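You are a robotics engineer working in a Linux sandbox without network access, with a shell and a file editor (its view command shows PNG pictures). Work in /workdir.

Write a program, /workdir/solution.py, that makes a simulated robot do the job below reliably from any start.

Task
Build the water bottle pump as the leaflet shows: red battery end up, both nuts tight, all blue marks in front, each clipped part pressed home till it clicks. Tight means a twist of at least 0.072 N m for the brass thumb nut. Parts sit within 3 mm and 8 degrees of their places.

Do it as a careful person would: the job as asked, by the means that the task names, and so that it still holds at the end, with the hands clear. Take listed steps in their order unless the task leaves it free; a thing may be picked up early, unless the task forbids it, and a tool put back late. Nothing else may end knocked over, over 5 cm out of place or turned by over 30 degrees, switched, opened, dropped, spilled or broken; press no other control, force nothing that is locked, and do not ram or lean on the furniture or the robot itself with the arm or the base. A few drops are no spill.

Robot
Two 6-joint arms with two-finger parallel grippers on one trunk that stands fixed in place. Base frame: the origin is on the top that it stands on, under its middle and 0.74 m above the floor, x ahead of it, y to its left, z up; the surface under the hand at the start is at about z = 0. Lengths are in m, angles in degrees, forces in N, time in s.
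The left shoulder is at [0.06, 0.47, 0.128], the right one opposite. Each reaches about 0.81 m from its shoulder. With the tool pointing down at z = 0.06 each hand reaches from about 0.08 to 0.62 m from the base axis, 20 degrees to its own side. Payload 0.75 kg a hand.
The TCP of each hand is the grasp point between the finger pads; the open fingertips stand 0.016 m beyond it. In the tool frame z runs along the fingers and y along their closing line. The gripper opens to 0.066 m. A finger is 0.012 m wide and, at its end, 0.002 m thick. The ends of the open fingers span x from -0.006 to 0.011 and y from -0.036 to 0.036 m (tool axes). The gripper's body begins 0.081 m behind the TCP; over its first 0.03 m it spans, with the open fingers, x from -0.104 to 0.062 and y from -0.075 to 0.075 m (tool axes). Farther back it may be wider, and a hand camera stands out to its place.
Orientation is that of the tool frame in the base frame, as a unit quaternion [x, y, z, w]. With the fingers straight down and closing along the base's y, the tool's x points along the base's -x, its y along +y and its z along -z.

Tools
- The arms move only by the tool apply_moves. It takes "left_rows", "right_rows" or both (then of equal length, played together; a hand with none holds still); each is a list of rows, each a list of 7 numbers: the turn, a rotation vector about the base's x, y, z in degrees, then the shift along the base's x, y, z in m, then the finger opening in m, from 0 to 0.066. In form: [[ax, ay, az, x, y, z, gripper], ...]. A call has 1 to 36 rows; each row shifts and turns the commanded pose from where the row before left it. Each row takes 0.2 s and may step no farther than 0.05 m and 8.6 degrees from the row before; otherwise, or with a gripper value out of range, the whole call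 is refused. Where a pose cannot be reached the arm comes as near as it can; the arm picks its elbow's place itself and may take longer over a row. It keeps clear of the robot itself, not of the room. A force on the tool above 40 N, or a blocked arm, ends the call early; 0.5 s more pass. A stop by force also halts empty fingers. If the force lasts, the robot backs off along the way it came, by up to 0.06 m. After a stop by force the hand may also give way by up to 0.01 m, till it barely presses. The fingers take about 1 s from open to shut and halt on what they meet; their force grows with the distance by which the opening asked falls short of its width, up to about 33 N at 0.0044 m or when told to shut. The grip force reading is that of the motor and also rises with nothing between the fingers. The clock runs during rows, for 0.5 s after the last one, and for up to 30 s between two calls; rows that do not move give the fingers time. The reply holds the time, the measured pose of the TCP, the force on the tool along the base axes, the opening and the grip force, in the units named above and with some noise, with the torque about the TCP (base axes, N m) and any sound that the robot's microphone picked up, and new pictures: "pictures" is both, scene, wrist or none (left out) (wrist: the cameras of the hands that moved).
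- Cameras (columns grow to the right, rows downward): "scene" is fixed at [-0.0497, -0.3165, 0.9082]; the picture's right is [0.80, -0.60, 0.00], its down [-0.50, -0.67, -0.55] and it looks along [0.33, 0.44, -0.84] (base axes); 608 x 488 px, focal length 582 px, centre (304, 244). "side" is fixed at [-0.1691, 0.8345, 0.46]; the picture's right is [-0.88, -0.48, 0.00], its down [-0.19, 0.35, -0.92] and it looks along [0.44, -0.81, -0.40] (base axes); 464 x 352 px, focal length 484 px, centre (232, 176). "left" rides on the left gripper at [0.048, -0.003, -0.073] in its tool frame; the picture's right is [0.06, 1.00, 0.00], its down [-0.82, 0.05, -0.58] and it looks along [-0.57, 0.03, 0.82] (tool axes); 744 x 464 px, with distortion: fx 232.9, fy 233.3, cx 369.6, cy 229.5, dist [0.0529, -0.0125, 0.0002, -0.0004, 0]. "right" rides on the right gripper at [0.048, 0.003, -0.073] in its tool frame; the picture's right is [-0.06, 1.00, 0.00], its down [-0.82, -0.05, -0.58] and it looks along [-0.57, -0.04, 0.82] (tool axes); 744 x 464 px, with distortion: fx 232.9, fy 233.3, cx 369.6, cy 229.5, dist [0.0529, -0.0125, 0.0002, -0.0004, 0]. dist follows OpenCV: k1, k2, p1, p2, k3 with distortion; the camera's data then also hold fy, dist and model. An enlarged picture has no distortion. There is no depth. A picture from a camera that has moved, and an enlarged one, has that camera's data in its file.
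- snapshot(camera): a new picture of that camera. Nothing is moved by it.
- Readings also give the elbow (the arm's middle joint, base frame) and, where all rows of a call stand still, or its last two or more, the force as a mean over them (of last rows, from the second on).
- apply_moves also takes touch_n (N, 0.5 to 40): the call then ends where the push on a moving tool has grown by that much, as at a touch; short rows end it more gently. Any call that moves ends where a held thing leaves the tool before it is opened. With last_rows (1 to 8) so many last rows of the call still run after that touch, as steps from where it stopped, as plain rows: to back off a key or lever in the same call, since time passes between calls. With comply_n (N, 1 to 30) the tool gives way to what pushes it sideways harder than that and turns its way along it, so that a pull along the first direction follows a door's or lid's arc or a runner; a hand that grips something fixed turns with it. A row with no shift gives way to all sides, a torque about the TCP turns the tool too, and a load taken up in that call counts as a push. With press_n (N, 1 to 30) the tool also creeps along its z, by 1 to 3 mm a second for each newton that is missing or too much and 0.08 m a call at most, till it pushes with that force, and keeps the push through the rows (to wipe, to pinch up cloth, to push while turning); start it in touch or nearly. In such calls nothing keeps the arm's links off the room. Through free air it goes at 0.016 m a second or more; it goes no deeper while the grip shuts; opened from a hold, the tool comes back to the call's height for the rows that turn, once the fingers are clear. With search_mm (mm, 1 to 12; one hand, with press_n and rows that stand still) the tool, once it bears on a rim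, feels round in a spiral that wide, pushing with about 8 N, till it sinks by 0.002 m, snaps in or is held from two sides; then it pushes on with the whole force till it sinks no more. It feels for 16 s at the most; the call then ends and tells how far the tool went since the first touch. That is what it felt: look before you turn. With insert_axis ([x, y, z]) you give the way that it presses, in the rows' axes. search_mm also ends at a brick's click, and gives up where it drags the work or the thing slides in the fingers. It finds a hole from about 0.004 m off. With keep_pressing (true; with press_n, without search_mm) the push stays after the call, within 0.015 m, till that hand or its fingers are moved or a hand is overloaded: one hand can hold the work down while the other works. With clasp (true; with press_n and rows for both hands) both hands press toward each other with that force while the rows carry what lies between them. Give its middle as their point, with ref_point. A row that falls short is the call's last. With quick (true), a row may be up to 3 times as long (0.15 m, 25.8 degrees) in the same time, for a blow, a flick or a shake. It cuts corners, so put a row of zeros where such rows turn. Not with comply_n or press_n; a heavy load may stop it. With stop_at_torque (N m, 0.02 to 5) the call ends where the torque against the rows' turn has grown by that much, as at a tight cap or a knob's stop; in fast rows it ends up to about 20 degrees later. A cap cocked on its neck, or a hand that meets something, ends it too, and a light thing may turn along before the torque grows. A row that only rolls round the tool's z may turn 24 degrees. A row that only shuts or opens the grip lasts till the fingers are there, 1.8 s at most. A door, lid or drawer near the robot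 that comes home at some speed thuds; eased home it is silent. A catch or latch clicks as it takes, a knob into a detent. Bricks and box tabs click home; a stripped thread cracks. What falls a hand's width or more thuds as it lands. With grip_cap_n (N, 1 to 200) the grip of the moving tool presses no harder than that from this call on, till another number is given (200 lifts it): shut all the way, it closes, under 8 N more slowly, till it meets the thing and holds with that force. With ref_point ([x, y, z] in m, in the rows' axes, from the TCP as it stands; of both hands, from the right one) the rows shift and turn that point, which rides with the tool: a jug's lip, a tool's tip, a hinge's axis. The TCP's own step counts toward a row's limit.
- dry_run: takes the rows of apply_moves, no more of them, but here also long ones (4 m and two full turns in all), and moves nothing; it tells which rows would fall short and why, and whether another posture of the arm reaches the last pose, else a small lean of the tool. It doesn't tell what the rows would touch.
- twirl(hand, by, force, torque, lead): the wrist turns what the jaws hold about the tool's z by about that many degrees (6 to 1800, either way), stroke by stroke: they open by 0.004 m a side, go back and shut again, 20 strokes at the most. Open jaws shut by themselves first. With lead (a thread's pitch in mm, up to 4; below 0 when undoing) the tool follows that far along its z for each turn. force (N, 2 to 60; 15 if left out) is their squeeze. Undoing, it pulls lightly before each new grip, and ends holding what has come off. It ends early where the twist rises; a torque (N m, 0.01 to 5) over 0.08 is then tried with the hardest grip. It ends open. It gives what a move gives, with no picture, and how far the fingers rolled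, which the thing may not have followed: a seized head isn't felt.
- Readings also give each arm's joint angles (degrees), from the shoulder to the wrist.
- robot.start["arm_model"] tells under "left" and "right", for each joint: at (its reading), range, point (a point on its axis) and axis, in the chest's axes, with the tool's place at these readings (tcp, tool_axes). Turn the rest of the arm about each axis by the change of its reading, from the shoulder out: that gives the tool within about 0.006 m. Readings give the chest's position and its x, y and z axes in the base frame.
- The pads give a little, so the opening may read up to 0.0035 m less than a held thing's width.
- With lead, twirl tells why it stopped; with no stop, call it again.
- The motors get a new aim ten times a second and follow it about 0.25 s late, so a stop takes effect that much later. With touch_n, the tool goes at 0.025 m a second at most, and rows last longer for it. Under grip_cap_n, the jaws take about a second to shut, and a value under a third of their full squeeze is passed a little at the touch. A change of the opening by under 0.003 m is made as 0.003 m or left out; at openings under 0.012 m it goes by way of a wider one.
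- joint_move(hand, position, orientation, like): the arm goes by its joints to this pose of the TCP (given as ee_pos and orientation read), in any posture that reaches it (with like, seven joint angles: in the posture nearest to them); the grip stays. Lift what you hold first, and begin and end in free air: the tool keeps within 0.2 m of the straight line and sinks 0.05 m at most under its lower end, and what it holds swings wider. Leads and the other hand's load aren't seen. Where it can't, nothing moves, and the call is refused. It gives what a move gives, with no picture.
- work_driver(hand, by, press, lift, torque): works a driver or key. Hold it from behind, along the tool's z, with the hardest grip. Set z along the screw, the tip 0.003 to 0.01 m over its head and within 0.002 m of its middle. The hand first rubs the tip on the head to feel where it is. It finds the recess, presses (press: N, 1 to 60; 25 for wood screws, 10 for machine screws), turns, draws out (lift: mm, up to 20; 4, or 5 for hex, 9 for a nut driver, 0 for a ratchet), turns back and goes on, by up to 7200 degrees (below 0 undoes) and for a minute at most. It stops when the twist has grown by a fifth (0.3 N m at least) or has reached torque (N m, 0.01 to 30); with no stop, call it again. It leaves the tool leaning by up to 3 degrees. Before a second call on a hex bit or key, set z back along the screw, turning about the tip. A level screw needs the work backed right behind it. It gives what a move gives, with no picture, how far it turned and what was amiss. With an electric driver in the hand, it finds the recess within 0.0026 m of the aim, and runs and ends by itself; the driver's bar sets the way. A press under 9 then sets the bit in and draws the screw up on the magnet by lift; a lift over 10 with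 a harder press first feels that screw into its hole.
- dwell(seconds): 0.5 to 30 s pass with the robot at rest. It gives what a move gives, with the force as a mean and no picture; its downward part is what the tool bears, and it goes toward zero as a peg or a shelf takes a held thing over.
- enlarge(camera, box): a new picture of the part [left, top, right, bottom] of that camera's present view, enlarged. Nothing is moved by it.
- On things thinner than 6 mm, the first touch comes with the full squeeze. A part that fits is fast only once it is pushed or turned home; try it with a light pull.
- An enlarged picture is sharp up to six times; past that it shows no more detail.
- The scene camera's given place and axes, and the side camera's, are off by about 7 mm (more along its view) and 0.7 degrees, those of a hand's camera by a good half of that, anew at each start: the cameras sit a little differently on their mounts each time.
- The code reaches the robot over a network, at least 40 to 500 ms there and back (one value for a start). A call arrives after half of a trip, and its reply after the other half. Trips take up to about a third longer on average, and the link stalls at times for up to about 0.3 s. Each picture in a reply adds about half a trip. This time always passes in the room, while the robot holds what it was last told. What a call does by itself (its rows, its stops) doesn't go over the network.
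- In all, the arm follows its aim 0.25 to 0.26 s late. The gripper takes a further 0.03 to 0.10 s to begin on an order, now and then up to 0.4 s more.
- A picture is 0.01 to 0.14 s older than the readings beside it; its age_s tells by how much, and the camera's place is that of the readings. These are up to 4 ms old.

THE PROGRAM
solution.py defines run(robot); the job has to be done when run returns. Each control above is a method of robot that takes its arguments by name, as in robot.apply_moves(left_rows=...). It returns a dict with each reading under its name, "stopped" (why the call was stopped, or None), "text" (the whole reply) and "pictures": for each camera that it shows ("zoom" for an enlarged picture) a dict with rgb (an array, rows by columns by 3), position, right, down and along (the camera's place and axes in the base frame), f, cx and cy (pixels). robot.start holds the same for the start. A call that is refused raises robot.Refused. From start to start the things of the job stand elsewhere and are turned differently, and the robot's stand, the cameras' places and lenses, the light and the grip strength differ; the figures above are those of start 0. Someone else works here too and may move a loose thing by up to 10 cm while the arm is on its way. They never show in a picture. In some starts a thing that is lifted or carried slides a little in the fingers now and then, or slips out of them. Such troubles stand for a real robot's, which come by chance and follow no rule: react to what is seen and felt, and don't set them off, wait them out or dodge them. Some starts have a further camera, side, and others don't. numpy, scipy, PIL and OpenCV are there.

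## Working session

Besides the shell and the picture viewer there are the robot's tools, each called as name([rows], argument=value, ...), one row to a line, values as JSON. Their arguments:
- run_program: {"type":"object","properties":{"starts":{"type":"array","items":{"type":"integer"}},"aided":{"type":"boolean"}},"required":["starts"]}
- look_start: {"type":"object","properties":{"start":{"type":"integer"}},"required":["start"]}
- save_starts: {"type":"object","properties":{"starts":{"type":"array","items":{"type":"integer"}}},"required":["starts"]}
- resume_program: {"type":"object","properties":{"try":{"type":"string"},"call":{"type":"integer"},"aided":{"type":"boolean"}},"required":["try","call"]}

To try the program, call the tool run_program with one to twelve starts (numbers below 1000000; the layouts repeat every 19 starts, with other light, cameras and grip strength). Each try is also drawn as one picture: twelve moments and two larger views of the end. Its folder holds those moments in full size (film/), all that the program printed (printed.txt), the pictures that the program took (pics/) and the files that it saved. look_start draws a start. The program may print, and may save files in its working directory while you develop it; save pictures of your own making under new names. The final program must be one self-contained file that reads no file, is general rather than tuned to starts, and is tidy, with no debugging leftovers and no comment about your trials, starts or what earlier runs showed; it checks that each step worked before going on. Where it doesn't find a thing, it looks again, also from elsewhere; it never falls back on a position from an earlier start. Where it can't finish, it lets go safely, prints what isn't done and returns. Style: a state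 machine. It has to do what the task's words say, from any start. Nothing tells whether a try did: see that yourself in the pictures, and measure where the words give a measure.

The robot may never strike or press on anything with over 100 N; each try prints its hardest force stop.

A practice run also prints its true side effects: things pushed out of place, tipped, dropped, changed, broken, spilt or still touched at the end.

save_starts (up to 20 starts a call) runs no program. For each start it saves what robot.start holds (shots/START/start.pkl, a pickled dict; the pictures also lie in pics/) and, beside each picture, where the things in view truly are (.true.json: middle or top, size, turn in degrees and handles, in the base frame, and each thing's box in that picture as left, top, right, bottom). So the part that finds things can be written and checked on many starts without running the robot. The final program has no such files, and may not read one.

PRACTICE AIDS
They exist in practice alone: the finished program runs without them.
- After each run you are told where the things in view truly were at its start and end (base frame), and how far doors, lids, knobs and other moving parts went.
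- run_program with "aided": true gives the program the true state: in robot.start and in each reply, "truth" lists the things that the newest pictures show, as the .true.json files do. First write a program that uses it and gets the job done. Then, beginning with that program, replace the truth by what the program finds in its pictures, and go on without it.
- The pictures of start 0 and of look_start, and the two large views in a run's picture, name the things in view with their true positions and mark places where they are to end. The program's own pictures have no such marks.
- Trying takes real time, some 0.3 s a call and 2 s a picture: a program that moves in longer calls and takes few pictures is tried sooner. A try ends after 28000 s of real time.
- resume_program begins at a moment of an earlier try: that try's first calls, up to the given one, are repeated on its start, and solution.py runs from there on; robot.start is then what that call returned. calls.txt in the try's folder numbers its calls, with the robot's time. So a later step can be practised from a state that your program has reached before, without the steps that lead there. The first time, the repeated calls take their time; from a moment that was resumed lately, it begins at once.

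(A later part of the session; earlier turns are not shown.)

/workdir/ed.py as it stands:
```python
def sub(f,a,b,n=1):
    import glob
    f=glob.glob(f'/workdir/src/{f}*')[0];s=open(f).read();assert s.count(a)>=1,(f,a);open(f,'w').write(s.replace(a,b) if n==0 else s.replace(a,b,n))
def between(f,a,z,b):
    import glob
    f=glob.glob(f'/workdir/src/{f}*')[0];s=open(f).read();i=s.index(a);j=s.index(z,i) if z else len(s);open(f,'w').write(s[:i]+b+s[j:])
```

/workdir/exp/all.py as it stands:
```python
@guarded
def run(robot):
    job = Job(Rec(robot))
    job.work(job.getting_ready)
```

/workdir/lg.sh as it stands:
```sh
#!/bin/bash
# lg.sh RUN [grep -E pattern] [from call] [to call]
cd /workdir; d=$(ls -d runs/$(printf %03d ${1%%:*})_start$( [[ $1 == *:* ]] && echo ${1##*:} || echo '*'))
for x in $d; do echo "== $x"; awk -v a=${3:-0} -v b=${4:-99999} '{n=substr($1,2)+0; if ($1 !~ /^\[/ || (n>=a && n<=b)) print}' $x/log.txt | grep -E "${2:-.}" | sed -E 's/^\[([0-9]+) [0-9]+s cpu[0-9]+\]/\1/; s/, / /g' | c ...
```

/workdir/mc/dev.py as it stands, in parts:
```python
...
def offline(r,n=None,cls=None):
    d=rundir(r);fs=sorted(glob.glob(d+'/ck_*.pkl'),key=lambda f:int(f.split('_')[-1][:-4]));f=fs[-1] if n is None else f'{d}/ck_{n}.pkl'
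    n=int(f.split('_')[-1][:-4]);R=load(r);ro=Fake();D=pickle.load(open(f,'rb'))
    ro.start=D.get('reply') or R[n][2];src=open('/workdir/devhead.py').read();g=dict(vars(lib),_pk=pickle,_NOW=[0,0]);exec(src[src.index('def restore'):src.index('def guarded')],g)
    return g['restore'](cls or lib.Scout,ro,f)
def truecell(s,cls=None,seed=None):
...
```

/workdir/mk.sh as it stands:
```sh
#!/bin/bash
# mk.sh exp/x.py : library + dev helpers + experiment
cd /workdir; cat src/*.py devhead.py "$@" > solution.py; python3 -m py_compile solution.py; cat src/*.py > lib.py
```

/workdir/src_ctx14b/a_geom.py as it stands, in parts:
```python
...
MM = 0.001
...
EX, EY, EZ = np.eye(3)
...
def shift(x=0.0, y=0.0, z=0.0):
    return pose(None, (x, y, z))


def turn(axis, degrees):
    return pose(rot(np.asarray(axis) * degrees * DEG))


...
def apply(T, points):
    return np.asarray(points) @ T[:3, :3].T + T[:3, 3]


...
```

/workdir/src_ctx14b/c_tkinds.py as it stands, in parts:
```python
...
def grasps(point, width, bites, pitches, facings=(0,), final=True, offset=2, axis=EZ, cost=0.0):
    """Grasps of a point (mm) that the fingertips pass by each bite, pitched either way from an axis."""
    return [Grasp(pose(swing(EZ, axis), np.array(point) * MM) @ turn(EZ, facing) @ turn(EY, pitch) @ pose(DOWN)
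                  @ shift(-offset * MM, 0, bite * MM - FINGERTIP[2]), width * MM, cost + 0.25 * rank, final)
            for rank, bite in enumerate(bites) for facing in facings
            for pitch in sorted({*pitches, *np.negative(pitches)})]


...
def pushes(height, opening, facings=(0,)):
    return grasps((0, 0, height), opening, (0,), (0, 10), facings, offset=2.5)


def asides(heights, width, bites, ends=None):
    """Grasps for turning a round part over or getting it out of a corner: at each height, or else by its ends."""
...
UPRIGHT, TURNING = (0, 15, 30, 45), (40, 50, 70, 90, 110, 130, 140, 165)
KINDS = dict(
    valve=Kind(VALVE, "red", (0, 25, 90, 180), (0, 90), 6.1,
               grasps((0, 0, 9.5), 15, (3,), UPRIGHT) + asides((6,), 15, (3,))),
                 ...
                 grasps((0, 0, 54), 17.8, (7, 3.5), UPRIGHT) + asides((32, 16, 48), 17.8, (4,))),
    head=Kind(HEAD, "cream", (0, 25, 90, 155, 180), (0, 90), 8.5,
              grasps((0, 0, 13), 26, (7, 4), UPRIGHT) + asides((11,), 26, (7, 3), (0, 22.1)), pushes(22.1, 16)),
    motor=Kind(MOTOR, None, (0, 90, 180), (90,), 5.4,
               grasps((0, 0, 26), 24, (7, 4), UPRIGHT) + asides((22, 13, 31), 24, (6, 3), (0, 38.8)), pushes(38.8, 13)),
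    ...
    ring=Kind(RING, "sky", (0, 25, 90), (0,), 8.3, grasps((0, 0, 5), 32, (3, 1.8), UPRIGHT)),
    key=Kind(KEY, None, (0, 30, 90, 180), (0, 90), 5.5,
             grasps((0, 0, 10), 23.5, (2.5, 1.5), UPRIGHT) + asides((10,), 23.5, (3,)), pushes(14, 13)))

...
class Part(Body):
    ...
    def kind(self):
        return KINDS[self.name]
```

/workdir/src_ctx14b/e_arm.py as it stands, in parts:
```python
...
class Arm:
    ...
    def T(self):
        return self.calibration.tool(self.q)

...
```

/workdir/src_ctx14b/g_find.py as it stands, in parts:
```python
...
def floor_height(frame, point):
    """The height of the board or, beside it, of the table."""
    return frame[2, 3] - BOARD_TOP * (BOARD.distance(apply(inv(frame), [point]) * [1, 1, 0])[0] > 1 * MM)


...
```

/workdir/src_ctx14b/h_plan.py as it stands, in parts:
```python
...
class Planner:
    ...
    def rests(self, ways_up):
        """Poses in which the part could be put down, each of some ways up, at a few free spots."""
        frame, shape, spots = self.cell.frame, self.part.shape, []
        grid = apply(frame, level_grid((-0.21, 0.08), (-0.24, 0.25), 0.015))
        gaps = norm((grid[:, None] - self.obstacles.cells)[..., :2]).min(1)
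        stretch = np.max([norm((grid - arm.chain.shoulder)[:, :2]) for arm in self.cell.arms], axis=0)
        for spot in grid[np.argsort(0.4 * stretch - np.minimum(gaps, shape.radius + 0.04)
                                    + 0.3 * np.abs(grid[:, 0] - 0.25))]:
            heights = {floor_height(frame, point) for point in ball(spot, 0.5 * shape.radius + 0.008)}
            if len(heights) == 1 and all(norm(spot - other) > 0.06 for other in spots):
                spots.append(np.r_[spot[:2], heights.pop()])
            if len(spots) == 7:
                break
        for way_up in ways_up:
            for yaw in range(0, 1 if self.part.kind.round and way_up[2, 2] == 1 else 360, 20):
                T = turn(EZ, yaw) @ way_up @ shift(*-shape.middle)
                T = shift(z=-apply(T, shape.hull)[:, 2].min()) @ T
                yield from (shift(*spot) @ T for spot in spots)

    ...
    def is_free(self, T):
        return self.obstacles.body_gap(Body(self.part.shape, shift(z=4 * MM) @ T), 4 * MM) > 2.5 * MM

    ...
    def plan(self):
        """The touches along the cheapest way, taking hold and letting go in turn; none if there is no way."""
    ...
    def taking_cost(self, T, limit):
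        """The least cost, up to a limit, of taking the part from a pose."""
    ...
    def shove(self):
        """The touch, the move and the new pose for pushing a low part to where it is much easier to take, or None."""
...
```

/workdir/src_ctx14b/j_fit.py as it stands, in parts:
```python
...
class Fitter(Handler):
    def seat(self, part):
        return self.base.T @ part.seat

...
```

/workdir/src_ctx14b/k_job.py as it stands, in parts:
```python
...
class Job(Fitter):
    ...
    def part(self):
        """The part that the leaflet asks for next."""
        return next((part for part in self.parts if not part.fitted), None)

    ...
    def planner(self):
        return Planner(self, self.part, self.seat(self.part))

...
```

```bash
cd /workdir && export OMP_NUM_THREADS=1 OPENBLAS_NUM_THREADS=1; W=170 ./lg.sh 53:150 "shove|inspect key" 1023 | awk 'NR%3==1 || /shove/' | head; W=200 ./lg.sh 53:144 "shove|inspect key|plan key [0-9]" 1140 | awk 'NR%4==1 || /shove|plan/' | head -12; grep -h "shove" runs/04[4578]_*/log.txt runs/05[13]_*/log.txt | awk '{n[$5]++} END{for(k in n) printf "%s %d; ", k, n[k]}'; cat > t44.py <<'E'
from dev import *
import time
lib.trace=print
for r,n in (('53:150',1023),('53:144',1157)):
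    c=offline(r,n,lib.Job);T0=c.part.T.copy();print(r,c.part.middle/MM,T0[2,:3])
    for a in c.arms: a.snags=[]
    P=c.planner()
    for dx in (0,-10,-20,-30,-45):
        print(dx,[round(float(P.taking_cost(shift(dx*MM,dy*MM)@T0,9)),1) for dy in range(-100,101,20)])
E
python3 t44.py
```

```text
== runs/053_start150
1035 inspect key 0.839 [-0.13 -0.26 -0.06] [280.55 44.55 15.75] [-0.0 -0.0 -1.0]
1056 inspect key 0.836 [-0.19 0.29 0.47] [280.33 44.72 16.95] [-0.0 -0.0 -1.0]
1079 inspect key 0.782 [-0.1 0.08 0.42] [280.39 44.67 16.7] [-0.0 -0.0 -1.0]
1102 inspect key 0.86 [0.24 0.18 0.18] [280.61 44.7 16.51] [-0.0 -0.0 -1.0]
== runs/053_start144
1177 inspect key 0.577 [-0.12 -0.82 0.29] [476.13 1.15 7.5] [-0.0 0.0 -1.0]
1201 inspect key 0.456 [-0.78 0.62 1.83] [475.71 1.41 8.11] [0.0 -0.0 -1.0]
1225 inspect key 0.491 [1.01 -0.29 -1.54] [476.9 0.96 6.59] [-0.04 -0.01 -1.0]
1231 plan key 4.263 r(47,-0 t40@26 x@26 p140 c0.0 o2.5) r(25,-6 t50@120 x@-60 p140 c0.0 o7.0) r(24,-4 t40@-60 x@-60 p50 c0.0 o7.0) r(25,-0 t50@120 x@-60 p50 c0.0 o7.0) l(24,1 t0@0 x@-15 p0 c0.0 o7.0) 
1242 plan key 3.153 held r(25,-6 t50@120 x@-60 p140 c0 o7.0) r(24,-4 t40@-60 x@-60 p50 c0.0 o7.0) r(25,-0 t50@120 x@-60 p50 c0.0 o7.0) l(24,1 t0@0 x@-15 p0 c0.0 o7.0) l(33,8 t0@0 x@-1 p0 c0.0 o3.0)
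1257 inspect key 0.73 [-0.48 0.43 -0.05] [243.97 -53.4 20.29] [-1.0 -0.0 -0.06]
1257 plan key 1.954 r(24,-4 t43@-60 x@-60 p50 c0.0 o7.0) r(25,-0 t50@120 x@-60 p50 c0.0 o7.0) l(24,1 t0@0 x@-15 p0 c0.0 o7.0) l(33,8 t0@0 x@-1 p0 c0.0 o3.0)
1267 plan key 1.456 held r(25,-0 t49@119 x@-60 p49 c0 o7.0) l(24,1 t0@0 x@-15 p0 c0.0 o7.0) l(33,8 t0@0 x@-1 p0 c0.0 o3.0)
1283 plan key 0.163 l(25,1 t0@-91 x@-14 p0 c0.0 o7.0) l(33,8 t0@0 x@-1 p0 c0.0 o3.0)
1293 plan key 0.111 held l(34,8 t0@-88 x@-106 p0 c0 o3.0)
nut 1; lid 3; spout 4; shell 41; head 1; 53:150 [280.64  44.87  16.25] [-0. -0. -1.]
0 [0.5, 0.5, 0.6, 0.7, 0.8, 0.8, 0.7, 0.6, 0.5, 0.5, 0.5]
-10 [0.5, 0.5, 0.5, 0.5, 0.6, 0.5, 0.5, 0.5, 0.5, 0.5, 0.5]
-20 [0.5, 0.5, 0.5, 0.5, 0.5, 0.5, 0.5, 0.5, 0.5, 0.5, 0.5]
-30 [0.5, 0.5, 0.5, 0.5, 0.5, 0.5, 0.5, 0.5, 0.5, 0.5, 0.5]
-45 [0.5, 0.5, 0.5, 0.5, 0.5, 0.5, 0.5, 0.5, 0.5, 0.5, 0.5]
53:144 [475.98   1.24   7.74] [ 0. -0. -1.]
0 [0.4, 0.4, 0.5, 0.5, 0.5, 0.6, 0.7, 9.0, 0.6, 0.6, 0.5]
-10 [0.5, 0.5, 0.5, 0.5, 0.6, 0.6, 0.9, 9.0, 9.0, 9.0, 9.0]
-20 [9.0, 9.0, 9.0, 9.0, 9.0, 9.0, 9.0, 9.0, 9.0, 9.0, 9.0]
-30 [9.0, 9.0, 9.0, 9.0, 9.0, 9.0, 9.0, 9.0, 9.0, 9.0, 9.0]
-45 [9.0, 9.0, 9.0, 9.0, 9.0, 9.0, 9.0, 9.0, 9.0, 9.0, 9.0]
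```

```bash
cd /workdir && export OMP_NUM_THREADS=1 OPENBLAS_NUM_THREADS=1 && python3 - <<'E'
from ed import *
sub('c_t','(0, 25, 90, 180), (0, 90), 6.1','(0, 25, 90, 180), (0, 90, 180), 6.1')
sub('c_t','(0, 25, 90, 155, 180), (0, 90), 8.5','(0, 25, 90, 155, 180), (0, 90, 180), 8.5')
sub('c_t','(0, 90, 180), (90,), 5.4','(0, 90, 180), (90, 180), 5.4')
sub('c_t','(0, 30, 90, 180), (0, 90), 5.5','(0, 30, 90, 180), (0, 90, 180), 5.5')
sub('h_','self.part.kind.round and way_up[2, 2] == 1 else','self.part.kind.round and abs(way_up[2, 2]) > 0.9999 else')
E
./mk.sh exp/all.py; cat > t44.py <<'E'
from dev import *
lib.trace=lambda *a:print(*a)
for r,n in (('53:150',1023),('53:144',1157)):
    c=offline(r,n,lib.Job)
    for a in c.arms: a.snags=[]
    c.planner().plan()
E
python3 t44.py; (timeout 560 python3 fake.py "range(0,8)" > fk0.log 2>&1 &) ; timeout 560 python3 fake.py "range(8,16)" > fk1.log 2>&1; sleep 5; tail -n 9 fk0.log fk1.log | cut -c1-150
```

```text
plan key inf
plan key inf
==> fk0.log <==
0 0 46s OK TROUBLE the left arm has no clear way x1; MOVED head [352.49 348.03  20.05] x1
1 1 46s OK shove shell x1
2 2 43s OK MOVED nut [ 316.   -166.48   14.  ] x1
3 3 49s OK MOVED valve [323.88 368.72  17.  ] x1
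4 4 48s OK MOVED nut [ 324.81 -183.04   14.  ] x1; shove shell x1
5 5 50s OK MOVED key [ 246.23 -284.44   16.  ] x1
6 6 61s OK MOVED nut [ 217.76 -132.16   14.  ] x1
7 7 60s OK MOVED valve [443.28 276.16  17.  ] x1; shove shell x1

==> fk1.log <==
8 8 50s OK shove shell x1
9 9 41s OK 
10 10 56s OK shove shell x1; TROUBLE the right arm has no clear way x1; MOVED ring [  64.42 -212.22    4.  ] x1
11 11 60s OK MOVED nut [258.72 -96.54  14.  ] x1
12 12 54s OK MOVED shell [466.21 -46.96  38.  ] x1
13 13 48s OK MOVED head [346.12 272.88  20.  ] x1
14 14 58s OK 
15 15 73s OK shove spout x1; MOVED key [ 321.23 -241.32   16.  ] x1
```

```bash
cd /workdir && export OMP_NUM_THREADS=1 OPENBLAS_NUM_THREADS=1 && python3 - <<'E'
from ed import *
sub('c_t','''grasps((0, 0, 10), 23.5, (2.5, 1.5), UPRIGHT) + asides((10,), 23.5, (3,)), pushes(14, 13)))''','''grasps((0, 0, 10), 23.5, (2.5, 1.5), UPRIGHT) + asides((10, 6.5), 23.5, (3,)), pushes(14, 13)))''')
E
./mk.sh exp/all.py; python3 t44.py; cat > t45.py <<'E'
from dev import *
import time
# every kind, every way it may lie, on a free spot: is there a plan?
c=truecell(1)
rng=np.random.default_rng(1)
for i,p in enumerate(c.parts):
    if i in (5,8): p.T,p.fitted=c.seat(p),True;continue
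    out=[]
    for tilt in p.kind.tilts:
        ok=n=0
        while n<10:
            T=turn(EZ,rng.uniform(0,360))@turn(EY,tilt)@shift(*-p.shape.middle)
            spot=np.array([rng.uniform(.17,.44),rng.uniform(-.15,.3),0]);spot[2]=floor_height(c.frame,spot)-apply(T,p.shape.hull)[:,2].min()
            p.T=shift(*spot)@T;p.mark_seen=True;P=c.planner()
            if not P.is_free(p.T): continue
            n+=1;ok+=bool(P.plan() or c.planner().shove())
        out.append(f'{tilt}:{ok}')
    print(p.name,*out,flush=True)
    p.T,p.fitted=c.seat(p),True
E
timeout 570 python3 t45.py
```

```text
plan key 4.3859800175527335 r(27,4 t40@30 x@30 p140 c0.3 o7.0) r(25,-12 t50@120 x@-60 p140 c0.3 o7.0) r(24,-10 t40@-60 x@-60 p50 c0.0 o7.0) r(25,-6 t50@120 x@-60 p50 c0.0 o7.0) l(25,-5 t0@0 x@-45 p0 c0.0 o7.0) l(35,2 t0@0 x@-91 p0 c0.0 o3.0)
plan key 4.580660158950497 r(47,-0 t40@31 x@31 p140 c0.3 o7.0) r(25,-6 t50@120 x@-60 p140 c0.3 o7.0) r(24,-4 t40@-60 x@-60 p50 c0.0 o7.0) r(25,-0 t50@120 x@-60 p50 c0.0 o7.0) l(24,1 t0@0 x@-15 p0 c0.0 o7.0) l(34,8 t0@0 x@-106 p0 c0.0 o3.0)
valve 0:10 25:10 90:10 180:10
battery 0:10 90:9 180:10
head 0:10 25:10 90:10 155:10 180:10
motor 0:10 90:10 180:10
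spacer 0:10 90:10
circuit 0:10
nut 0:10 90:8
shell 0:10 -90:10
lid 0:10 180:0
```

```bash
cd /workdir && ./mk.sh exp/all.py && python3 final.py && rm -rf src_ctx14c && cp -r src src_ctx14c && df -h . | tail -1
```

```text
unused: ['_', 'run']
undefined: []
local unused distance {'far'}
local unused cost {'R'}
2398 lines; 0 over 120; longest 120
/dev/vda        252G   41G   41G  51% /
```

run_program(starts=[154,155,156,157,158,159,160,161,162,163,164,165])

```text
start 154: the program ran to its end; ended at 1987 s after 1037 calls; force stops 0; side effects: none; picture: runs/054_start154/film.png
truly, at the start (base frame, m): red valve middle [0.284, 0.089, 0.017], turned -16.0 degrees; blue battery middle [0.296, 0.21, 0.042], turned -46.0 degrees; white spacer middle [0.31, 0.25, 0.043], turned -90.0 degrees; white spacer middle [0.31, 0.31, 0.043], turned -90.0 degrees; green circuit board middle [0.395, 0.25, 0.027], turned -90.0 degrees; blue lamp ring middle [0.352, -0.177, 0.013], turned 150.0 degrees; pump head middle [0.253, 0.183, 0.02], turned 93.0 degrees; pump motor middle [0.231, 0.431, 0.012], turned -140.0 degrees; brass thumb nut middle [0.24, -0.015, 0.014], turned -90.0 degrees; brass thumb nut middle [0.238, -0.114, 0.014], turned -102.0 degrees; black pump shell middle [0.447, -0.019, 0.038], turned -28.0 degrees; grey pump lid middle [0.32, -0.05, 0.022], turned -90.0 degrees; silver key middle [0.167, -0.127, 0.008], turned 61.0 degrees; steel spout middle [0.469, -0.115, 0.011], turned 142.0 degrees; green staff t-shirt middle [0.588, 0.398, 0.048], its own corners (two of the hem, then the upper outer ends) [[0.682, 0.406, 0.008], [0.578, 0.379, 0.006], [0.668, 0.527, 0.016], [0.657, 0.338, 0.005]], the middle of its top edge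 [0.477, 0.43, 0.008], 12% lying open; grey laundry tub middle [0.58, 0.42, 0.043], turned -90.0 degrees
truly, at the end (base frame, m): red valve middle [0.345, 0.097, 0.058], turned 71.0 degrees; blue battery middle [0.345, 0.07, 0.082], turned -64.0 degrees; white spacer middle [0.346, 0.12, 0.082], turned -125.0 degrees; white spacer middle [0.344, 0.052, 0.082], turned -161.0 degrees; green circuit board middle [0.344, 0.086, 0.121], turned -91.0 degrees; blue lamp ring middle [0.345, 0.07, 0.153], turned 122.0 degrees; pump head middle [0.346, 0.097, 0.066], turned -94.0 degrees; pump motor middle [0.346, 0.097, 0.092], turned -136.0 degrees; brass thumb nut middle [0.345, 0.052, 0.123], turned -26.0 degrees; brass thumb nut middle [0.346, 0.12, 0.123], turned 22.0 degrees; black pump shell middle [0.345, 0.086, 0.09], turned -92.0 degrees; grey pump lid middle [0.345, 0.086, 0.145], turned -92.0 degrees; silver key middle [0.345, 0.07, 0.16], turned 162.0 degrees; steel spout middle [0.347, 0.144, 0.177], turned -91.0 degrees; tea towel middle [0.291, 0.532, 0.02], its own corners [[0.404, 0.457, 0.029], [0.404, 0.606, 0.005], [0.19, 0.606, 0.005], [0.182, 0.461, 0.024]], 25% lying open; white towel tub middle [0.293, 0.53, 0.025], turned -90.0 degrees

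start 155: the program ran to its end; ended at 1622 s after 940 calls; force stops 0; side effects: none; picture: runs/054_start155/film.png
truly, at the start (base frame, m): red valve middle [0.394, 0.338, 0.017], turned -26.0 degrees; blue battery middle [0.328, 0.196, 0.042], turned 158.0 degrees; white spacer middle [0.31, 0.25, 0.043], turned -90.0 degrees; white spacer middle [0.31, 0.31, 0.043], turned -90.0 degrees; green circuit board middle [0.395, 0.25, 0.027], turned -90.0 degrees; blue lamp ring middle [0.146, -0.161, 0.004], turned 96.0 degrees; pump head middle [0.355, 0.365, 0.02], turned 75.0 degrees; pump motor middle [0.262, 0.137, 0.021], turned -40.0 degrees; brass thumb nut middle [0.24, -0.015, 0.014], turned -90.0 degrees; brass thumb nut middle [0.24, -0.07, 0.014], turned -90.0 degrees; black pump shell middle [0.415, -0.016, 0.038], turned 169.0 degrees; grey pump lid middle [0.304, -0.076, 0.022], turned 100.0 degrees; silver key middle [0.215, -0.138, 0.017], turned 42.0 degrees; steel spout middle [0.401, -0.114, 0.016], turned 142.0 degrees; pump base middle [0.345, 0.085, 0.067], turned -90.0 degrees; pump parts board middle [0.325, 0.085, 0.026], turned -90.0 degrees
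truly, at the end (base frame, m): red valve middle [0.345, 0.095, 0.058], turned -171.0 degrees; blue battery middle [0.345, 0.069, 0.082], turned 116.0 degrees; white spacer middle [0.345, 0.05, 0.082], turned -131.0 degrees; white spacer middle [0.346, 0.118, 0.082], turned 24.0 degrees; green circuit board middle [0.345, 0.084, 0.121], turned -91.0 degrees; blue lamp ring middle [0.345, 0.069, 0.153], turned 97.0 degrees; pump head middle [0.345, 0.096, 0.066], turned -180.0 degrees; pump motor middle [0.345, 0.096, 0.092], turned 111.0 degrees; brass thumb nut middle [0.345, 0.051, 0.123], turned 150.0 degrees; brass thumb nut middle [0.346, 0.119, 0.123], turned -175.0 degrees; black pump shell middle [0.345, 0.085, 0.09], turned -91.0 degrees; grey pump lid middle [0.345, 0.085, 0.145], turned -91.0 degrees; silver key middle [0.345, 0.069, 0.16], turned 42.0 degrees; steel spout middle [0.345, 0.144, 0.177], turned -89.0 degrees; tea towel middle [0.291, 0.532, 0.02], its own corners [[0.404, 0.457, 0.029], [0.404, 0.606, 0.005], [0.19, 0.606, 0.005], [0.182, 0.461, 0.024]], 25% lying open; white towel tub middle [0.293, 0.53, 0.025], turned -90.0 degrees

start 156: the program ran to its end; ended at 1693 s after 934 calls; force stops 0; side effects: none; picture: runs/054_start156/film.png
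truly, at the start (base frame, m): red valve middle [0.255, 0.166, 0.017], turned -104.0 degrees; blue battery middle [0.3, 0.105, 0.042], turned 1.0 degrees; white spacer middle [0.31, 0.2, 0.043], turned -90.0 degrees; white spacer middle [0.31, 0.26, 0.043], turned -90.0 degrees; green circuit board middle [0.395, 0.2, 0.027], turned -90.0 degrees; blue lamp ring middle [0.346, -0.314, 0.004], turned 107.0 degrees; pump head middle [0.256, 0.098, 0.02], turned -8.0 degrees; pump motor middle [0.236, 0.004, 0.021], turned 103.0 degrees; brass thumb nut middle [0.24, -0.065, 0.014], turned -90.0 degrees; brass thumb nut middle [0.243, -0.146, 0.014], turned 136.0 degrees; black pump shell middle [0.435, 0.079, 0.038], turned 84.0 degrees; grey pump lid middle [0.32, -0.1, 0.022], turned -90.0 degrees; silver key middle [0.289, -0.191, 0.017], turned -52.0 degrees; steel spout middle [0.464, -0.089, 0.014], turned -129.0 degrees; pump base middle [0.345, 0.035, 0.067], turned -90.0 degrees; pump parts board middle [0.325, 0.035, 0.026], turned -90.0 degrees
truly, at the end (base frame, m): red valve middle [0.345, 0.047, 0.057], turned -38.0 degrees; blue battery middle [0.345, 0.02, 0.082], turned 31.0 degrees; white spacer middle [0.346, 0.069, 0.082], turned 43.0 degrees; white spacer middle [0.344, 0.001, 0.082], turned 112.0 degrees; green circuit board middle [0.345, 0.035, 0.121], turned -92.0 degrees; blue lamp ring middle [0.345, 0.019, 0.153], turned -49.0 degrees; pump head middle [0.345, 0.047, 0.066], turned -97.0 degrees; pump motor middle [0.345, 0.047, 0.092], turned 79.0 degrees; brass thumb nut middle [0.346, 0.07, 0.123], turned 176.0 degrees; brass thumb nut middle [0.344, 0.002, 0.123], turned -89.0 degrees; black pump shell middle [0.345, 0.036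, 0.09], turned -91.0 degrees; grey pump lid middle [0.345, 0.036, 0.145], turned -91.0 degrees; silver key middle [0.345, 0.02, 0.16], turned 99.0 degrees; steel spout middle [0.346, 0.094, 0.177], turned -91.0 degrees; tea towel middle [0.291, 0.482, 0.02], its own corners [[0.404, 0.407, 0.029], [0.404, 0.556, 0.005], [0.19, 0.556, 0.005], [0.182, 0.411, 0.024]], 25% lying open; white towel tub middle [0.293, 0.48, 0.025], turned -90.0 degrees

start 157: the program ran to its end; ended at 1674 s after 908 calls; force stops 0; side effects: none; picture: runs/054_start157/film.png
truly, at the start (base frame, m): red valve middle [0.363, 0.371, 0.017], turned -19.0 degrees; blue battery middle [0.292, 0.212, 0.042], turned -64.0 degrees; white spacer middle [0.31, 0.25, 0.043], turned -90.0 degrees; white spacer middle [0.31, 0.31, 0.043], turned -90.0 degrees; green circuit board middle [0.395, 0.25, 0.027], turned -90.0 degrees; blue lamp ring middle [0.284, -0.13, 0.013], turned 31.0 degrees; pump head middle [0.246, 0.022, 0.02], turned -10.0 degrees; pump motor middle [0.285, 0.126, 0.021], turned -13.0 degrees; brass thumb nut middle [0.248, -0.044, 0.014], turned 90.0 degrees; brass thumb nut middle [0.233, -0.11, 0.014], turned 2.0 degrees; black pump shell middle [0.404, -0.034, 0.038], turned 83.0 degrees; grey pump lid middle [0.32, -0.05, 0.022], turned -90.0 degrees; silver key middle [0.309, -0.234, 0.007], turned -78.0 degrees; steel spout middle [0.434, -0.143, 0.015], turned 120.0 degrees; pump base middle [0.345, 0.085, 0.067], turned -90.0 degrees; pump parts board middle [0.325, 0.085, 0.026], turned -90.0 degrees
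truly, at the end (base frame, m): red valve middle [0.345, 0.095, 0.057], turned -96.0 degrees; blue battery middle [0.345, 0.069, 0.082], turned -80.0 degrees; white spacer middle [0.345, 0.05, 0.082], turned -132.0 degrees; white spacer middle [0.345, 0.118, 0.082], turned 21.0 degrees; green circuit board middle [0.344, 0.084, 0.121], turned -90.0 degrees; blue lamp ring middle [0.346, 0.068, 0.153], turned 23.0 degrees; pump head middle [0.345, 0.096, 0.066], turned -83.0 degrees; pump motor middle [0.345, 0.096, 0.092], turned 94.0 degrees; brass thumb nut middle [0.345, 0.051, 0.123], turned 3.0 degrees; brass thumb nut middle [0.345, 0.119, 0.123], turned 91.0 degrees; black pump shell middle [0.345, 0.085, 0.09], turned -89.0 degrees; grey pump lid middle [0.345, 0.085, 0.145], turned -90.0 degrees; silver key middle [0.345, 0.069, 0.16], turned 88.0 degrees; steel spout middle [0.345, 0.144, 0.177], turned -90.0 degrees; tea towel middle [0.291, 0.532, 0.02], its own corners [[0.404, 0.457, 0.029], [0.404, 0.606, 0.005], [0.19, 0.606, 0.005], [0.182, 0.461, 0.024]], 25% lying open; white towel tub middle [0.293, 0.53, 0.025], turned -90.0 degrees

start 158: the program ran to its end; ended at 1946 s after 970 calls; force stops 0; side effects: none; picture: runs/054_start158/film.png
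truly, at the start (base frame, m): red valve middle [0.202, 0.203, 0.017], turned 159.0 degrees; blue battery middle [0.334, 0.154, 0.042], turned 174.0 degrees; white spacer middle [0.31, 0.2, 0.043], turned -90.0 degrees; white spacer middle [0.31, 0.26, 0.043], turned -90.0 degrees; green circuit board middle [0.395, 0.2, 0.027], turned -90.0 degrees; blue lamp ring middle [0.185, -0.221, 0.011], turned 117.0 degrees; pump head middle [0.148, 0.351, 0.011], turned 178.0 degrees; pump motor middle [0.246, 0.0, 0.021], turned 163.0 degrees; brass thumb nut middle [0.247, -0.109, 0.014], turned 171.0 degrees; brass thumb nut middle [0.259, -0.173, 0.014], turned -151.0 degrees; black pump shell middle [0.448, -0.11, 0.038], turned 12.0 degrees; grey pump lid middle [0.32, -0.1, 0.022], turned -90.0 degrees; silver key middle [0.315, -0.269, 0.017], turned 114.0 degrees; steel spout middle [0.394, -0.203, 0.016], turned -166.0 degrees; pump base middle [0.345, 0.035, 0.067], turned -90.0 degrees; pump parts board middle [0.325, 0.035, 0.026], turned -90.0 degrees
truly, at the end (base frame, m): red valve middle [0.345, 0.046, 0.057], turned 126.0 degrees; blue battery middle [0.345, 0.02, 0.082], turned 57.0 degrees; white spacer middle [0.344, 0.001, 0.082], turned 119.0 degrees; white spacer middle [0.346, 0.069, 0.082], turned -155.0 degrees; green circuit board middle [0.345, 0.034, 0.121], turned -92.0 degrees; blue lamp ring middle [0.344, 0.02, 0.153], turned -26.0 degrees; pump head middle [0.345, 0.046, 0.066], turned 52.0 degrees; pump motor middle [0.345, 0.046, 0.092], turned 81.0 degrees; black pump shell middle [0.345, 0.035, 0.09], turned -92.0 degrees; grey pump lid middle [0.345, 0.035, 0.145], turned -92.0 degrees; silver key middle [0.345, 0.019, 0.16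], turned 40.0 degrees; steel spout middle [0.347, 0.094, 0.177], turned -92.0 degrees; tea towel middle [0.291, 0.482, 0.02], its own corners [[0.404, 0.407, 0.029], [0.404, 0.556, 0.005], [0.19, 0.556, 0.005], [0.182, 0.411, 0.024]], 25% lying open; white towel tub middle [0.293, 0.48, 0.025], turned -90.0 degrees; teal vegetable brush middle [0.287, 0.686, 0.012], turned -178.0 degrees; green staff t-shirt middle [0.588, 0.348, 0.048], its own corners (two of the hem, then the upper outer ends) [[0.682, 0.356, 0.008], [0.578, 0.329, 0.006], [0.668, 0.477, 0.016], [0.657, 0.288, 0.005]], the middle of its top edge [0.477, 0.38, 0.008], 12% lying open

start 159: the program ran to its end; ended at 1759 s after 876 calls; force stops 0; side effects: none; picture: runs/054_start159/film.png
truly, at the start (base frame, m): red valve middle [0.404, 0.315, 0.017], turned 127.0 degrees; blue battery middle [0.29, 0.137, 0.042], turned -116.0 degrees; white spacer middle [0.31, 0.25, 0.043], turned -90.0 degrees; white spacer middle [0.31, 0.31, 0.043], turned -90.0 degrees; green circuit board middle [0.395, 0.25, 0.027], turned -90.0 degrees; blue lamp ring middle [0.323, -0.301, 0.004], turned 163.0 degrees; pump head middle [0.244, 0.074, 0.02], turned -178.0 degrees; pump motor middle [0.26, 0.244, 0.021], turned -21.0 degrees; brass thumb nut middle [0.24, -0.015, 0.014], turned -90.0 degrees; brass thumb nut middle [0.224, -0.076, 0.014], turned -135.0 degrees; black pump shell middle [0.456, 0.117, 0.038], turned -76.0 degrees; grey pump lid middle [0.32, -0.05, 0.022], turned -90.0 degrees; silver key middle [0.198, -0.15, 0.017], turned -23.0 degrees; steel spout middle [0.468, -0.162, 0.01], turned -102.0 degrees; pump base middle [0.345, 0.085, 0.067], turned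 -90.0 degrees; pump parts board middle [0.325, 0.085, 0.026], turned -90.0 degrees
truly, at the end (base frame, m): red valve middle [0.344, 0.096, 0.057], turned 116.0 degrees; blue battery middle [0.345, 0.07, 0.082], turned -160.0 degrees; white spacer middle [0.345, 0.051, 0.082], turned -130.0 degrees; white spacer middle [0.345, 0.119, 0.082], turned 29.0 degrees; green circuit board middle [0.344, 0.085, 0.121], turned -91.0 degrees; blue lamp ring middle [0.345, 0.07, 0.153], turned 68.0 degrees; pump head middle [0.345, 0.096, 0.066], turned 99.0 degrees; pump motor middle [0.345, 0.096, 0.092], turned 83.0 degrees; brass thumb nut middle [0.345, 0.119, 0.123], turned -25.0 degrees; brass thumb nut middle [0.345, 0.051, 0.123], turned -101.0 degrees; black pump shell middle [0.345, 0.085, 0.09], turned -92.0 degrees; grey pump lid middle [0.345, 0.085, 0.145], turned -92.0 degrees; silver key middle [0.344, 0.069, 0.16], turned 80.0 degrees; steel spout middle [0.346, 0.144, 0.177], turned -91.0 degrees; tea towel middle [0.291, 0.532, 0.02], its own corners [[0.404, 0.457, 0.029], [0.404, 0.606, 0.005], [0.19, 0.606, 0.005], [0.182, 0.461, 0.024]], 25% lying open; white towel tub middle [0.293, 0.53, 0.025], turned -90.0 degrees

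start 160: the program ran to its end; ended at 1795 s after 1008 calls; force stops 0; side effects: none; picture: runs/054_start160/film.png
truly, at the start (base frame, m): red valve middle [0.338, 0.347, 0.017], turned 169.0 degrees; blue battery middle [0.31, 0.185, 0.042], turned -90.0 degrees; white spacer middle [0.31, 0.25, 0.043], turned -90.0 degrees; white spacer middle [0.31, 0.31, 0.043], turned -90.0 degrees; green circuit board middle [0.395, 0.25, 0.027], turned -90.0 degrees; blue lamp ring middle [0.329, -0.284, 0.004], turned -116.0 degrees; pump head middle [0.212, 0.357, 0.02], turned -80.0 degrees; pump motor middle [0.263, 0.163, 0.021], turned 134.0 degrees; brass thumb nut middle [0.24, -0.015, 0.014], turned -90.0 degrees; brass thumb nut middle [0.229, -0.092, 0.014], turned -170.0 degrees; black pump shell middle [0.442, 0.078, 0.038], turned 85.0 degrees; grey pump lid middle [0.32, -0.05, 0.022], turned -90.0 degrees; silver key middle [0.199, -0.136, 0.017], turned 47.0 degrees; steel spout middle [0.442, -0.095, 0.016], turned -150.0 degrees; tea towel middle [0.291, 0.532, 0.02], its own corners [[0.404, 0.457, 0.029], [0.404, 0.606, 0.005], [0.19, 0.606, 0.005], [0.182, 0.461, 0.024]], 25% lying open; white towel tub middle [0.293, 0.53, 0.025], turned -90.0 degrees
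truly, at the end (base frame, m): red valve middle [0.345, 0.095, 0.057], turned 136.0 degrees; blue battery middle [0.345, 0.069, 0.082], turned -137.0 degrees; white spacer middle [0.345, 0.118, 0.082], turned 39.0 degrees; white spacer middle [0.345, 0.05, 0.082], turned -155.0 degrees; green circuit board middle [0.344, 0.085, 0.121], turned -90.0 degrees; blue lamp ring middle [0.344, 0.07, 0.153], turned 16.0 degrees; pump head middle [0.345, 0.096, 0.066], turned 45.0 degrees; pump motor middle [0.345, 0.096, 0.092], turned 83.0 degrees; brass thumb nut middle [0.345, 0.051, 0.123], turned 155.0 degrees; brass thumb nut middle [0.345, 0.119, 0.123], turned -65.0 degrees; black pump shell middle [0.345, 0.085, 0.09], turned -92.0 degrees; grey pump lid middle [0.345, 0.085, 0.145], turned -91.0 degrees; silver key middle [0.345, 0.069, 0.16], turned 19.0 degrees; steel spout middle [0.346, 0.144, 0.177], turned -91.0 degrees; tea towel middle [0.291, 0.532, 0.02], its own corners [[0.404, 0.457, 0.029], [0.404, 0.606, 0.005], [0.19, 0.606, 0.005], [0.182, 0.461, 0.024]], 25% lying open; white towel tub middle [0.293, 0.53, 0.025], turned -90.0 degrees

start 161: the program ran to its end; ended at 1580 s after 863 calls; force stops 0; side effects: none; picture: runs/054_start161/film.png
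truly, at the start (base frame, m): red valve middle [0.177, 0.25, 0.008], turned -149.0 degrees; blue battery middle [0.321, 0.109, 0.042], turned 141.0 degrees; white spacer middle [0.31, 0.2, 0.043], turned -90.0 degrees; white spacer middle [0.31, 0.26, 0.043], turned -90.0 degrees; green circuit board middle [0.395, 0.2, 0.027], turned -90.0 degrees; blue lamp ring middle [0.331, -0.219, 0.013], turned -88.0 degrees; pump head middle [0.261, 0.005, 0.02], turned 125.0 degrees; pump motor middle [0.364, 0.132, 0.021], turned 130.0 degrees; brass thumb nut middle [0.24, -0.065, 0.014], turned -90.0 degrees; brass thumb nut middle [0.25, -0.166, 0.014], turned -103.0 degrees; black pump shell middle [0.446, -0.096, 0.038], turned -176.0 degrees; grey pump lid middle [0.329, -0.1, 0.022], turned -94.0 degrees; silver key middle [0.315, -0.297, 0.008], turned 66.0 degrees; steel spout middle [0.481, -0.177, 0.011], turned 131.0 degrees; pump base middle [0.345, 0.035, 0.067], turned -90.0 degrees; pump parts board middle [0.325, 0.035, 0.026], turned -90.0 degrees
truly, at the end (base frame, m): red valve middle [0.345, 0.045, 0.057], turned 119.0 degrees; blue battery middle [0.344, 0.019, 0.082], turned -71.0 degrees; white spacer middle [0.344, 0.0, 0.082], turned 118.0 degrees; white spacer middle [0.346, 0.068, 0.082], turned 28.0 degrees; green circuit board middle [0.345, 0.035, 0.121], turned -92.0 degrees; blue lamp ring middle [0.345, 0.019, 0.153], turned 143.0 degrees; pump head middle [0.345, 0.045, 0.066], turned 51.0 degrees; pump motor middle [0.345, 0.045, 0.092], turned 95.0 degrees; brass thumb nut middle [0.346, 0.068, 0.123], turned -118.0 degrees; brass thumb nut middle [0.344, 0.0, 0.123], turned 104.0 degrees; black pump shell middle [0.345, 0.034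, 0.09], turned -91.0 degrees; grey pump lid middle [0.345, 0.034, 0.145], turned -91.0 degrees; silver key middle [0.345, 0.018, 0.16], turned -175.0 degrees; steel spout middle [0.342, 0.093, 0.177], turned -83.0 degrees; tea towel middle [0.291, 0.482, 0.02], its own corners [[0.404, 0.407, 0.029], [0.404, 0.556, 0.005], [0.19, 0.556, 0.005], [0.182, 0.411, 0.024]], 25% lying open; white towel tub middle [0.293, 0.48, 0.025], turned -90.0 degrees

start 162: the program ran to its end; ended at 1586 s after 885 calls; force stops 0; side effects: none; picture: runs/054_start162/film.png
truly, at the start (base frame, m): red valve middle [0.343, 0.157, 0.017], turned 37.0 degrees; blue battery middle [0.31, 0.185, 0.042], turned -90.0 degrees; white spacer middle [0.31, 0.25, 0.043], turned -90.0 degrees; white spacer middle [0.31, 0.31, 0.043], turned -90.0 degrees; green circuit board middle [0.395, 0.25, 0.027], turned -90.0 degrees; blue lamp ring middle [0.102, -0.135, 0.004], turned 158.0 degrees; pump head middle [0.302, 0.38, 0.02], turned 173.0 degrees; pump motor middle [0.257, 0.386, 0.021], turned 13.0 degrees; brass thumb nut middle [0.258, 0.003, 0.014], turned -179.0 degrees; brass thumb nut middle [0.239, -0.124, 0.014], turned -177.0 degrees; black pump shell middle [0.42, -0.071, 0.038], turned 25.0 degrees; grey pump lid middle [0.32, -0.05, 0.022], turned -90.0 degrees; silver key middle [0.277, -0.15, 0.017], turned 124.0 degrees; steel spout middle [0.382, -0.186, 0.016], turned 142.0 degrees; pump base middle [0.345, 0.085, 0.067], turned -90.0 degrees; pump parts board middle [0.325, 0.085, 0.026], turned -90.0 degrees
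truly, at the end (base frame, m): red valve middle [0.346, 0.095, 0.057], turned -6.0 degrees; blue battery middle [0.345, 0.069, 0.082], turned 41.0 degrees; white spacer middle [0.346, 0.118, 0.082], turned -136.0 degrees; white spacer middle [0.345, 0.05, 0.082], turned -155.0 degrees; green circuit board middle [0.345, 0.084, 0.121], turned -91.0 degrees; blue lamp ring middle [0.346, 0.069, 0.153], turned -138.0 degrees; pump head middle [0.345, 0.095, 0.066], turned -81.0 degrees; pump motor middle [0.345, 0.095, 0.092], turned 92.0 degrees; brass thumb nut middle [0.345, 0.05, 0.123], turned 143.0 degrees; brass thumb nut middle [0.345, 0.118, 0.123], turned -155.0 degrees; black pump shell middle [0.345, 0.084, 0.09], turned -90.0 degrees; grey pump lid middle [0.345, 0.084, 0.145], turned -90.0 degrees; silver key middle [0.345, 0.068, 0.16], turned -115.0 degrees; steel spout middle [0.344, 0.143, 0.177], turned -89.0 degrees; tea towel middle [0.291, 0.532, 0.02], its own corners [[0.404, 0.457, 0.029], [0.404, 0.606, 0.005], [0.19, 0.606, 0.005], [0.182, 0.461, 0.024]], 25% lying open; white towel tub middle [0.293, 0.53, 0.025], turned -90.0 degrees

start 163: the program ran to its end; ended at 2267 s after 1034 calls; force stops 0; side effects: none; picture: runs/054_start163/film.png
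truly, at the start (base frame, m): red valve middle [0.272, 0.296, 0.017], turned 65.0 degrees; blue battery middle [0.31, 0.185, 0.042], turned -90.0 degrees; white spacer middle [0.31, 0.25, 0.043], turned -90.0 degrees; white spacer middle [0.31, 0.31, 0.043], turned -90.0 degrees; green circuit board middle [0.395, 0.25, 0.027], turned -90.0 degrees; blue lamp ring middle [0.28, -0.158, 0.013], turned -55.0 degrees; pump head middle [0.481, 0.248, 0.013], turned 90.0 degrees; pump motor middle [0.406, 0.359, 0.021], turned -65.0 degrees; brass thumb nut middle [0.24, -0.015, 0.014], turned -90.0 degrees; brass thumb nut middle [0.225, -0.123, 0.014], turned 25.0 degrees; black pump shell middle [0.458, 0.132, 0.038], turned -118.0 degrees; grey pump lid middle [0.124, -0.117, 0.013], turned 133.0 degrees; silver key middle [0.306, -0.243, 0.008], turned 65.0 degrees; steel spout middle [0.428, -0.185, 0.015], turned 40.0 degrees; pump base middle [0.345, 0.085, 0.067], turned -90.0 degrees; pump parts board middle [0.325, 0.085, 0.026], turned -90.0 degrees
truly, at the end (base frame, m): red valve middle [0.345, 0.096, 0.057], turned 143.0 degrees; blue battery middle [0.345, 0.07, 0.082], turned -134.0 degrees; white spacer middle [0.344, 0.119, 0.082], turned -134.0 degrees; white spacer middle [0.345, 0.051, 0.082], turned -152.0 degrees; green circuit board middle [0.345, 0.085, 0.121], turned -90.0 degrees; blue lamp ring middle [0.346, 0.069, 0.153], turned 176.0 degrees; pump head middle [0.345, 0.096, 0.066], turned -87.0 degrees; pump motor middle [0.345, 0.096, 0.092], turned 52.0 degrees; brass thumb nut middle [0.344, 0.119, 0.123], turned -171.0 degrees; brass thumb nut middle [0.346, 0.051, 0.123], turned 64.0 degrees; black pump shell middle [0.345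, 0.085, 0.09], turned -90.0 degrees; grey pump lid middle [0.345, 0.085, 0.145], turned -89.0 degrees; silver key middle [0.345, 0.069, 0.16], turned -179.0 degrees; steel spout middle [0.344, 0.144, 0.177], turned -89.0 degrees; tea towel middle [0.291, 0.532, 0.02], its own corners [[0.404, 0.457, 0.029], [0.404, 0.606, 0.005], [0.19, 0.606, 0.005], [0.182, 0.461, 0.024]], 25% lying open; white towel tub middle [0.293, 0.53, 0.025], turned -90.0 degrees

start 164: the program ran to its end; ended at 2249 s after 1030 calls; force stops 0; side effects: none; picture: runs/054_start164/film.png
truly, at the start (base frame, m): red valve middle [0.278, 0.197, 0.017], turned -72.0 degrees; blue battery middle [0.31, 0.135, 0.042], turned -90.0 degrees; white spacer middle [0.31, 0.2, 0.043], turned -90.0 degrees; white spacer middle [0.31, 0.26, 0.043], turned -90.0 degrees; green circuit board middle [0.395, 0.2, 0.027], turned -90.0 degrees; blue lamp ring middle [0.118, -0.203, 0.004], turned -168.0 degrees; pump head middle [0.163, 0.354, 0.013], turned -127.0 degrees; pump motor middle [0.208, 0.133, 0.021], turned -57.0 degrees; brass thumb nut middle [0.24, -0.065, 0.014], turned -90.0 degrees; brass thumb nut middle [0.24, -0.12, 0.014], turned -90.0 degrees; black pump shell middle [0.433, -0.13, 0.038], turned -178.0 degrees; grey pump lid middle [0.32, -0.1, 0.022], turned -90.0 degrees; silver key middle [0.321, -0.291, 0.008], turned -176.0 degrees; steel spout middle [0.385, -0.215, 0.016], turned -171.0 degrees; pump base middle [0.345, 0.035, 0.067], turned -90.0 degrees; pump parts board middle [0.325, 0.035, 0.026], turned -90.0 degrees
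truly, at the end (base frame, m): red valve middle [0.345, 0.045, 0.057], turned 16.0 degrees; blue battery middle [0.344, 0.019, 0.082], turned -77.0 degrees; white spacer middle [0.346, 0.068, 0.082], turned -114.0 degrees; white spacer middle [0.344, 0.001, 0.082], turned 108.0 degrees; green circuit board middle [0.344, 0.034, 0.121], turned -92.0 degrees; blue lamp ring middle [0.346, 0.018, 0.153], turned 55.0 degrees; pump head middle [0.345, 0.045, 0.066], turned 136.0 degrees; pump motor middle [0.345, 0.045, 0.092], turned 79.0 degrees; brass thumb nut middle [0.346, 0.068, 0.123], turned -177.0 degrees; black pump shell middle [0.345, 0.034, 0.09], turned -90.0 degrees; grey pump lid middle [0.345, 0.034, 0.145], turned -89.0 degrees; silver key middle [0.345, 0.018, 0.16], turned -52.0 degrees; steel spout middle [0.344, 0.093, 0.177], turned -89.0 degrees; tea towel middle [0.291, 0.482, 0.02], its own corners [[0.404, 0.407, 0.029], [0.404, 0.556, 0.005], [0.19, 0.556, 0.005], [0.182, 0.411, 0.024]], 25% lying open; white towel tub middle [0.293, 0.48, 0.025], turned -90.0 degrees; teal vegetable brush middle [0.287, 0.686, 0.012], turned -178.0 degrees

start 165: the program ran to its end; ended at 2091 s after 945 calls; force stops 0; side effects: none; picture: runs/054_start165/film.png
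truly, at the start (base frame, m): red valve middle [0.253, 0.326, 0.017], turned -168.0 degrees; blue battery middle [0.291, 0.198, 0.042], turned 102.0 degrees; white spacer middle [0.31, 0.25, 0.043], turned -90.0 degrees; white spacer middle [0.31, 0.31, 0.043], turned -90.0 degrees; green circuit board middle [0.395, 0.25, 0.027], turned -90.0 degrees; blue lamp ring middle [0.349, -0.128, 0.013], turned -88.0 degrees; pump head middle [0.386, 0.337, 0.02], turned 35.0 degrees; pump motor middle [0.366, 0.175, 0.021], turned 150.0 degrees; brass thumb nut middle [0.269, -0.031, 0.014], turned 159.0 degrees; brass thumb nut middle [0.251, -0.122, 0.014], turned -123.0 degrees; black pump shell middle [0.436, -0.029, 0.038], turned -178.0 degrees; grey pump lid middle [0.32, -0.05, 0.022], turned -90.0 degrees; silver key middle [0.196, -0.155, 0.017], turned -171.0 degrees; steel spout middle [0.395, -0.165, 0.038], turned -90.0 degrees; tea towel middle [0.291, 0.532, 0.02], its own corners [[0.404, 0.457, 0.029], [0.404, 0.606, 0.005], [0.19, 0.606, 0.005], [0.182, 0.461, 0.024]], 25% lying open; white towel tub middle [0.293, 0.53, 0.025], turned -90.0 degrees
truly, at the end (base frame, m): red valve middle [0.345, 0.095, 0.057], turned 57.0 degrees; blue battery middle [0.345, 0.069, 0.082], turned 68.0 degrees; white spacer middle [0.346, 0.118, 0.082], turned 92.0 degrees; white spacer middle [0.345, 0.05, 0.082], turned -152.0 degrees; green circuit board middle [0.345, 0.084, 0.121], turned -91.0 degrees; blue lamp ring middle [0.345, 0.069, 0.153], turned -31.0 degrees; pump head middle [0.345, 0.096, 0.066], turned 143.0 degrees; pump motor middle [0.345, 0.096, 0.092], turned 75.0 degrees; black pump shell middle [0.345, 0.085, 0.09], turned -91.0 degrees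; grey pump lid middle [0.345, 0.085, 0.145], turned -92.0 degrees; silver key middle [0.345, 0.069, 0.16], turned -79.0 degrees; steel spout middle [0.346, 0.144, 0.177], turned -91.0 degrees; tea towel middle [0.291, 0.532, 0.02], its own corners [[0.404, 0.457, 0.029], [0.404, 0.606, 0.005], [0.19, 0.606, 0.005], [0.182, 0.461, 0.024]], 25% lying open; white towel tub middle [0.293, 0.53, 0.025], turned -90.0 degrees; teal vegetable brush middle [0.287, 0.736, 0.012], turned -178.0 degrees; green staff t-shirt middle [0.588, 0.397, 0.048], its own corners (two of the hem, then the upper outer ends) [[0.682, 0.406, 0.008], [0.578, 0.378, 0.006], [0.668, 0.527, 0.016], [0.657, 0.338, 0.005]], the middle of its top edge [0.477, 0.43, 0.008], 12% lying open
```

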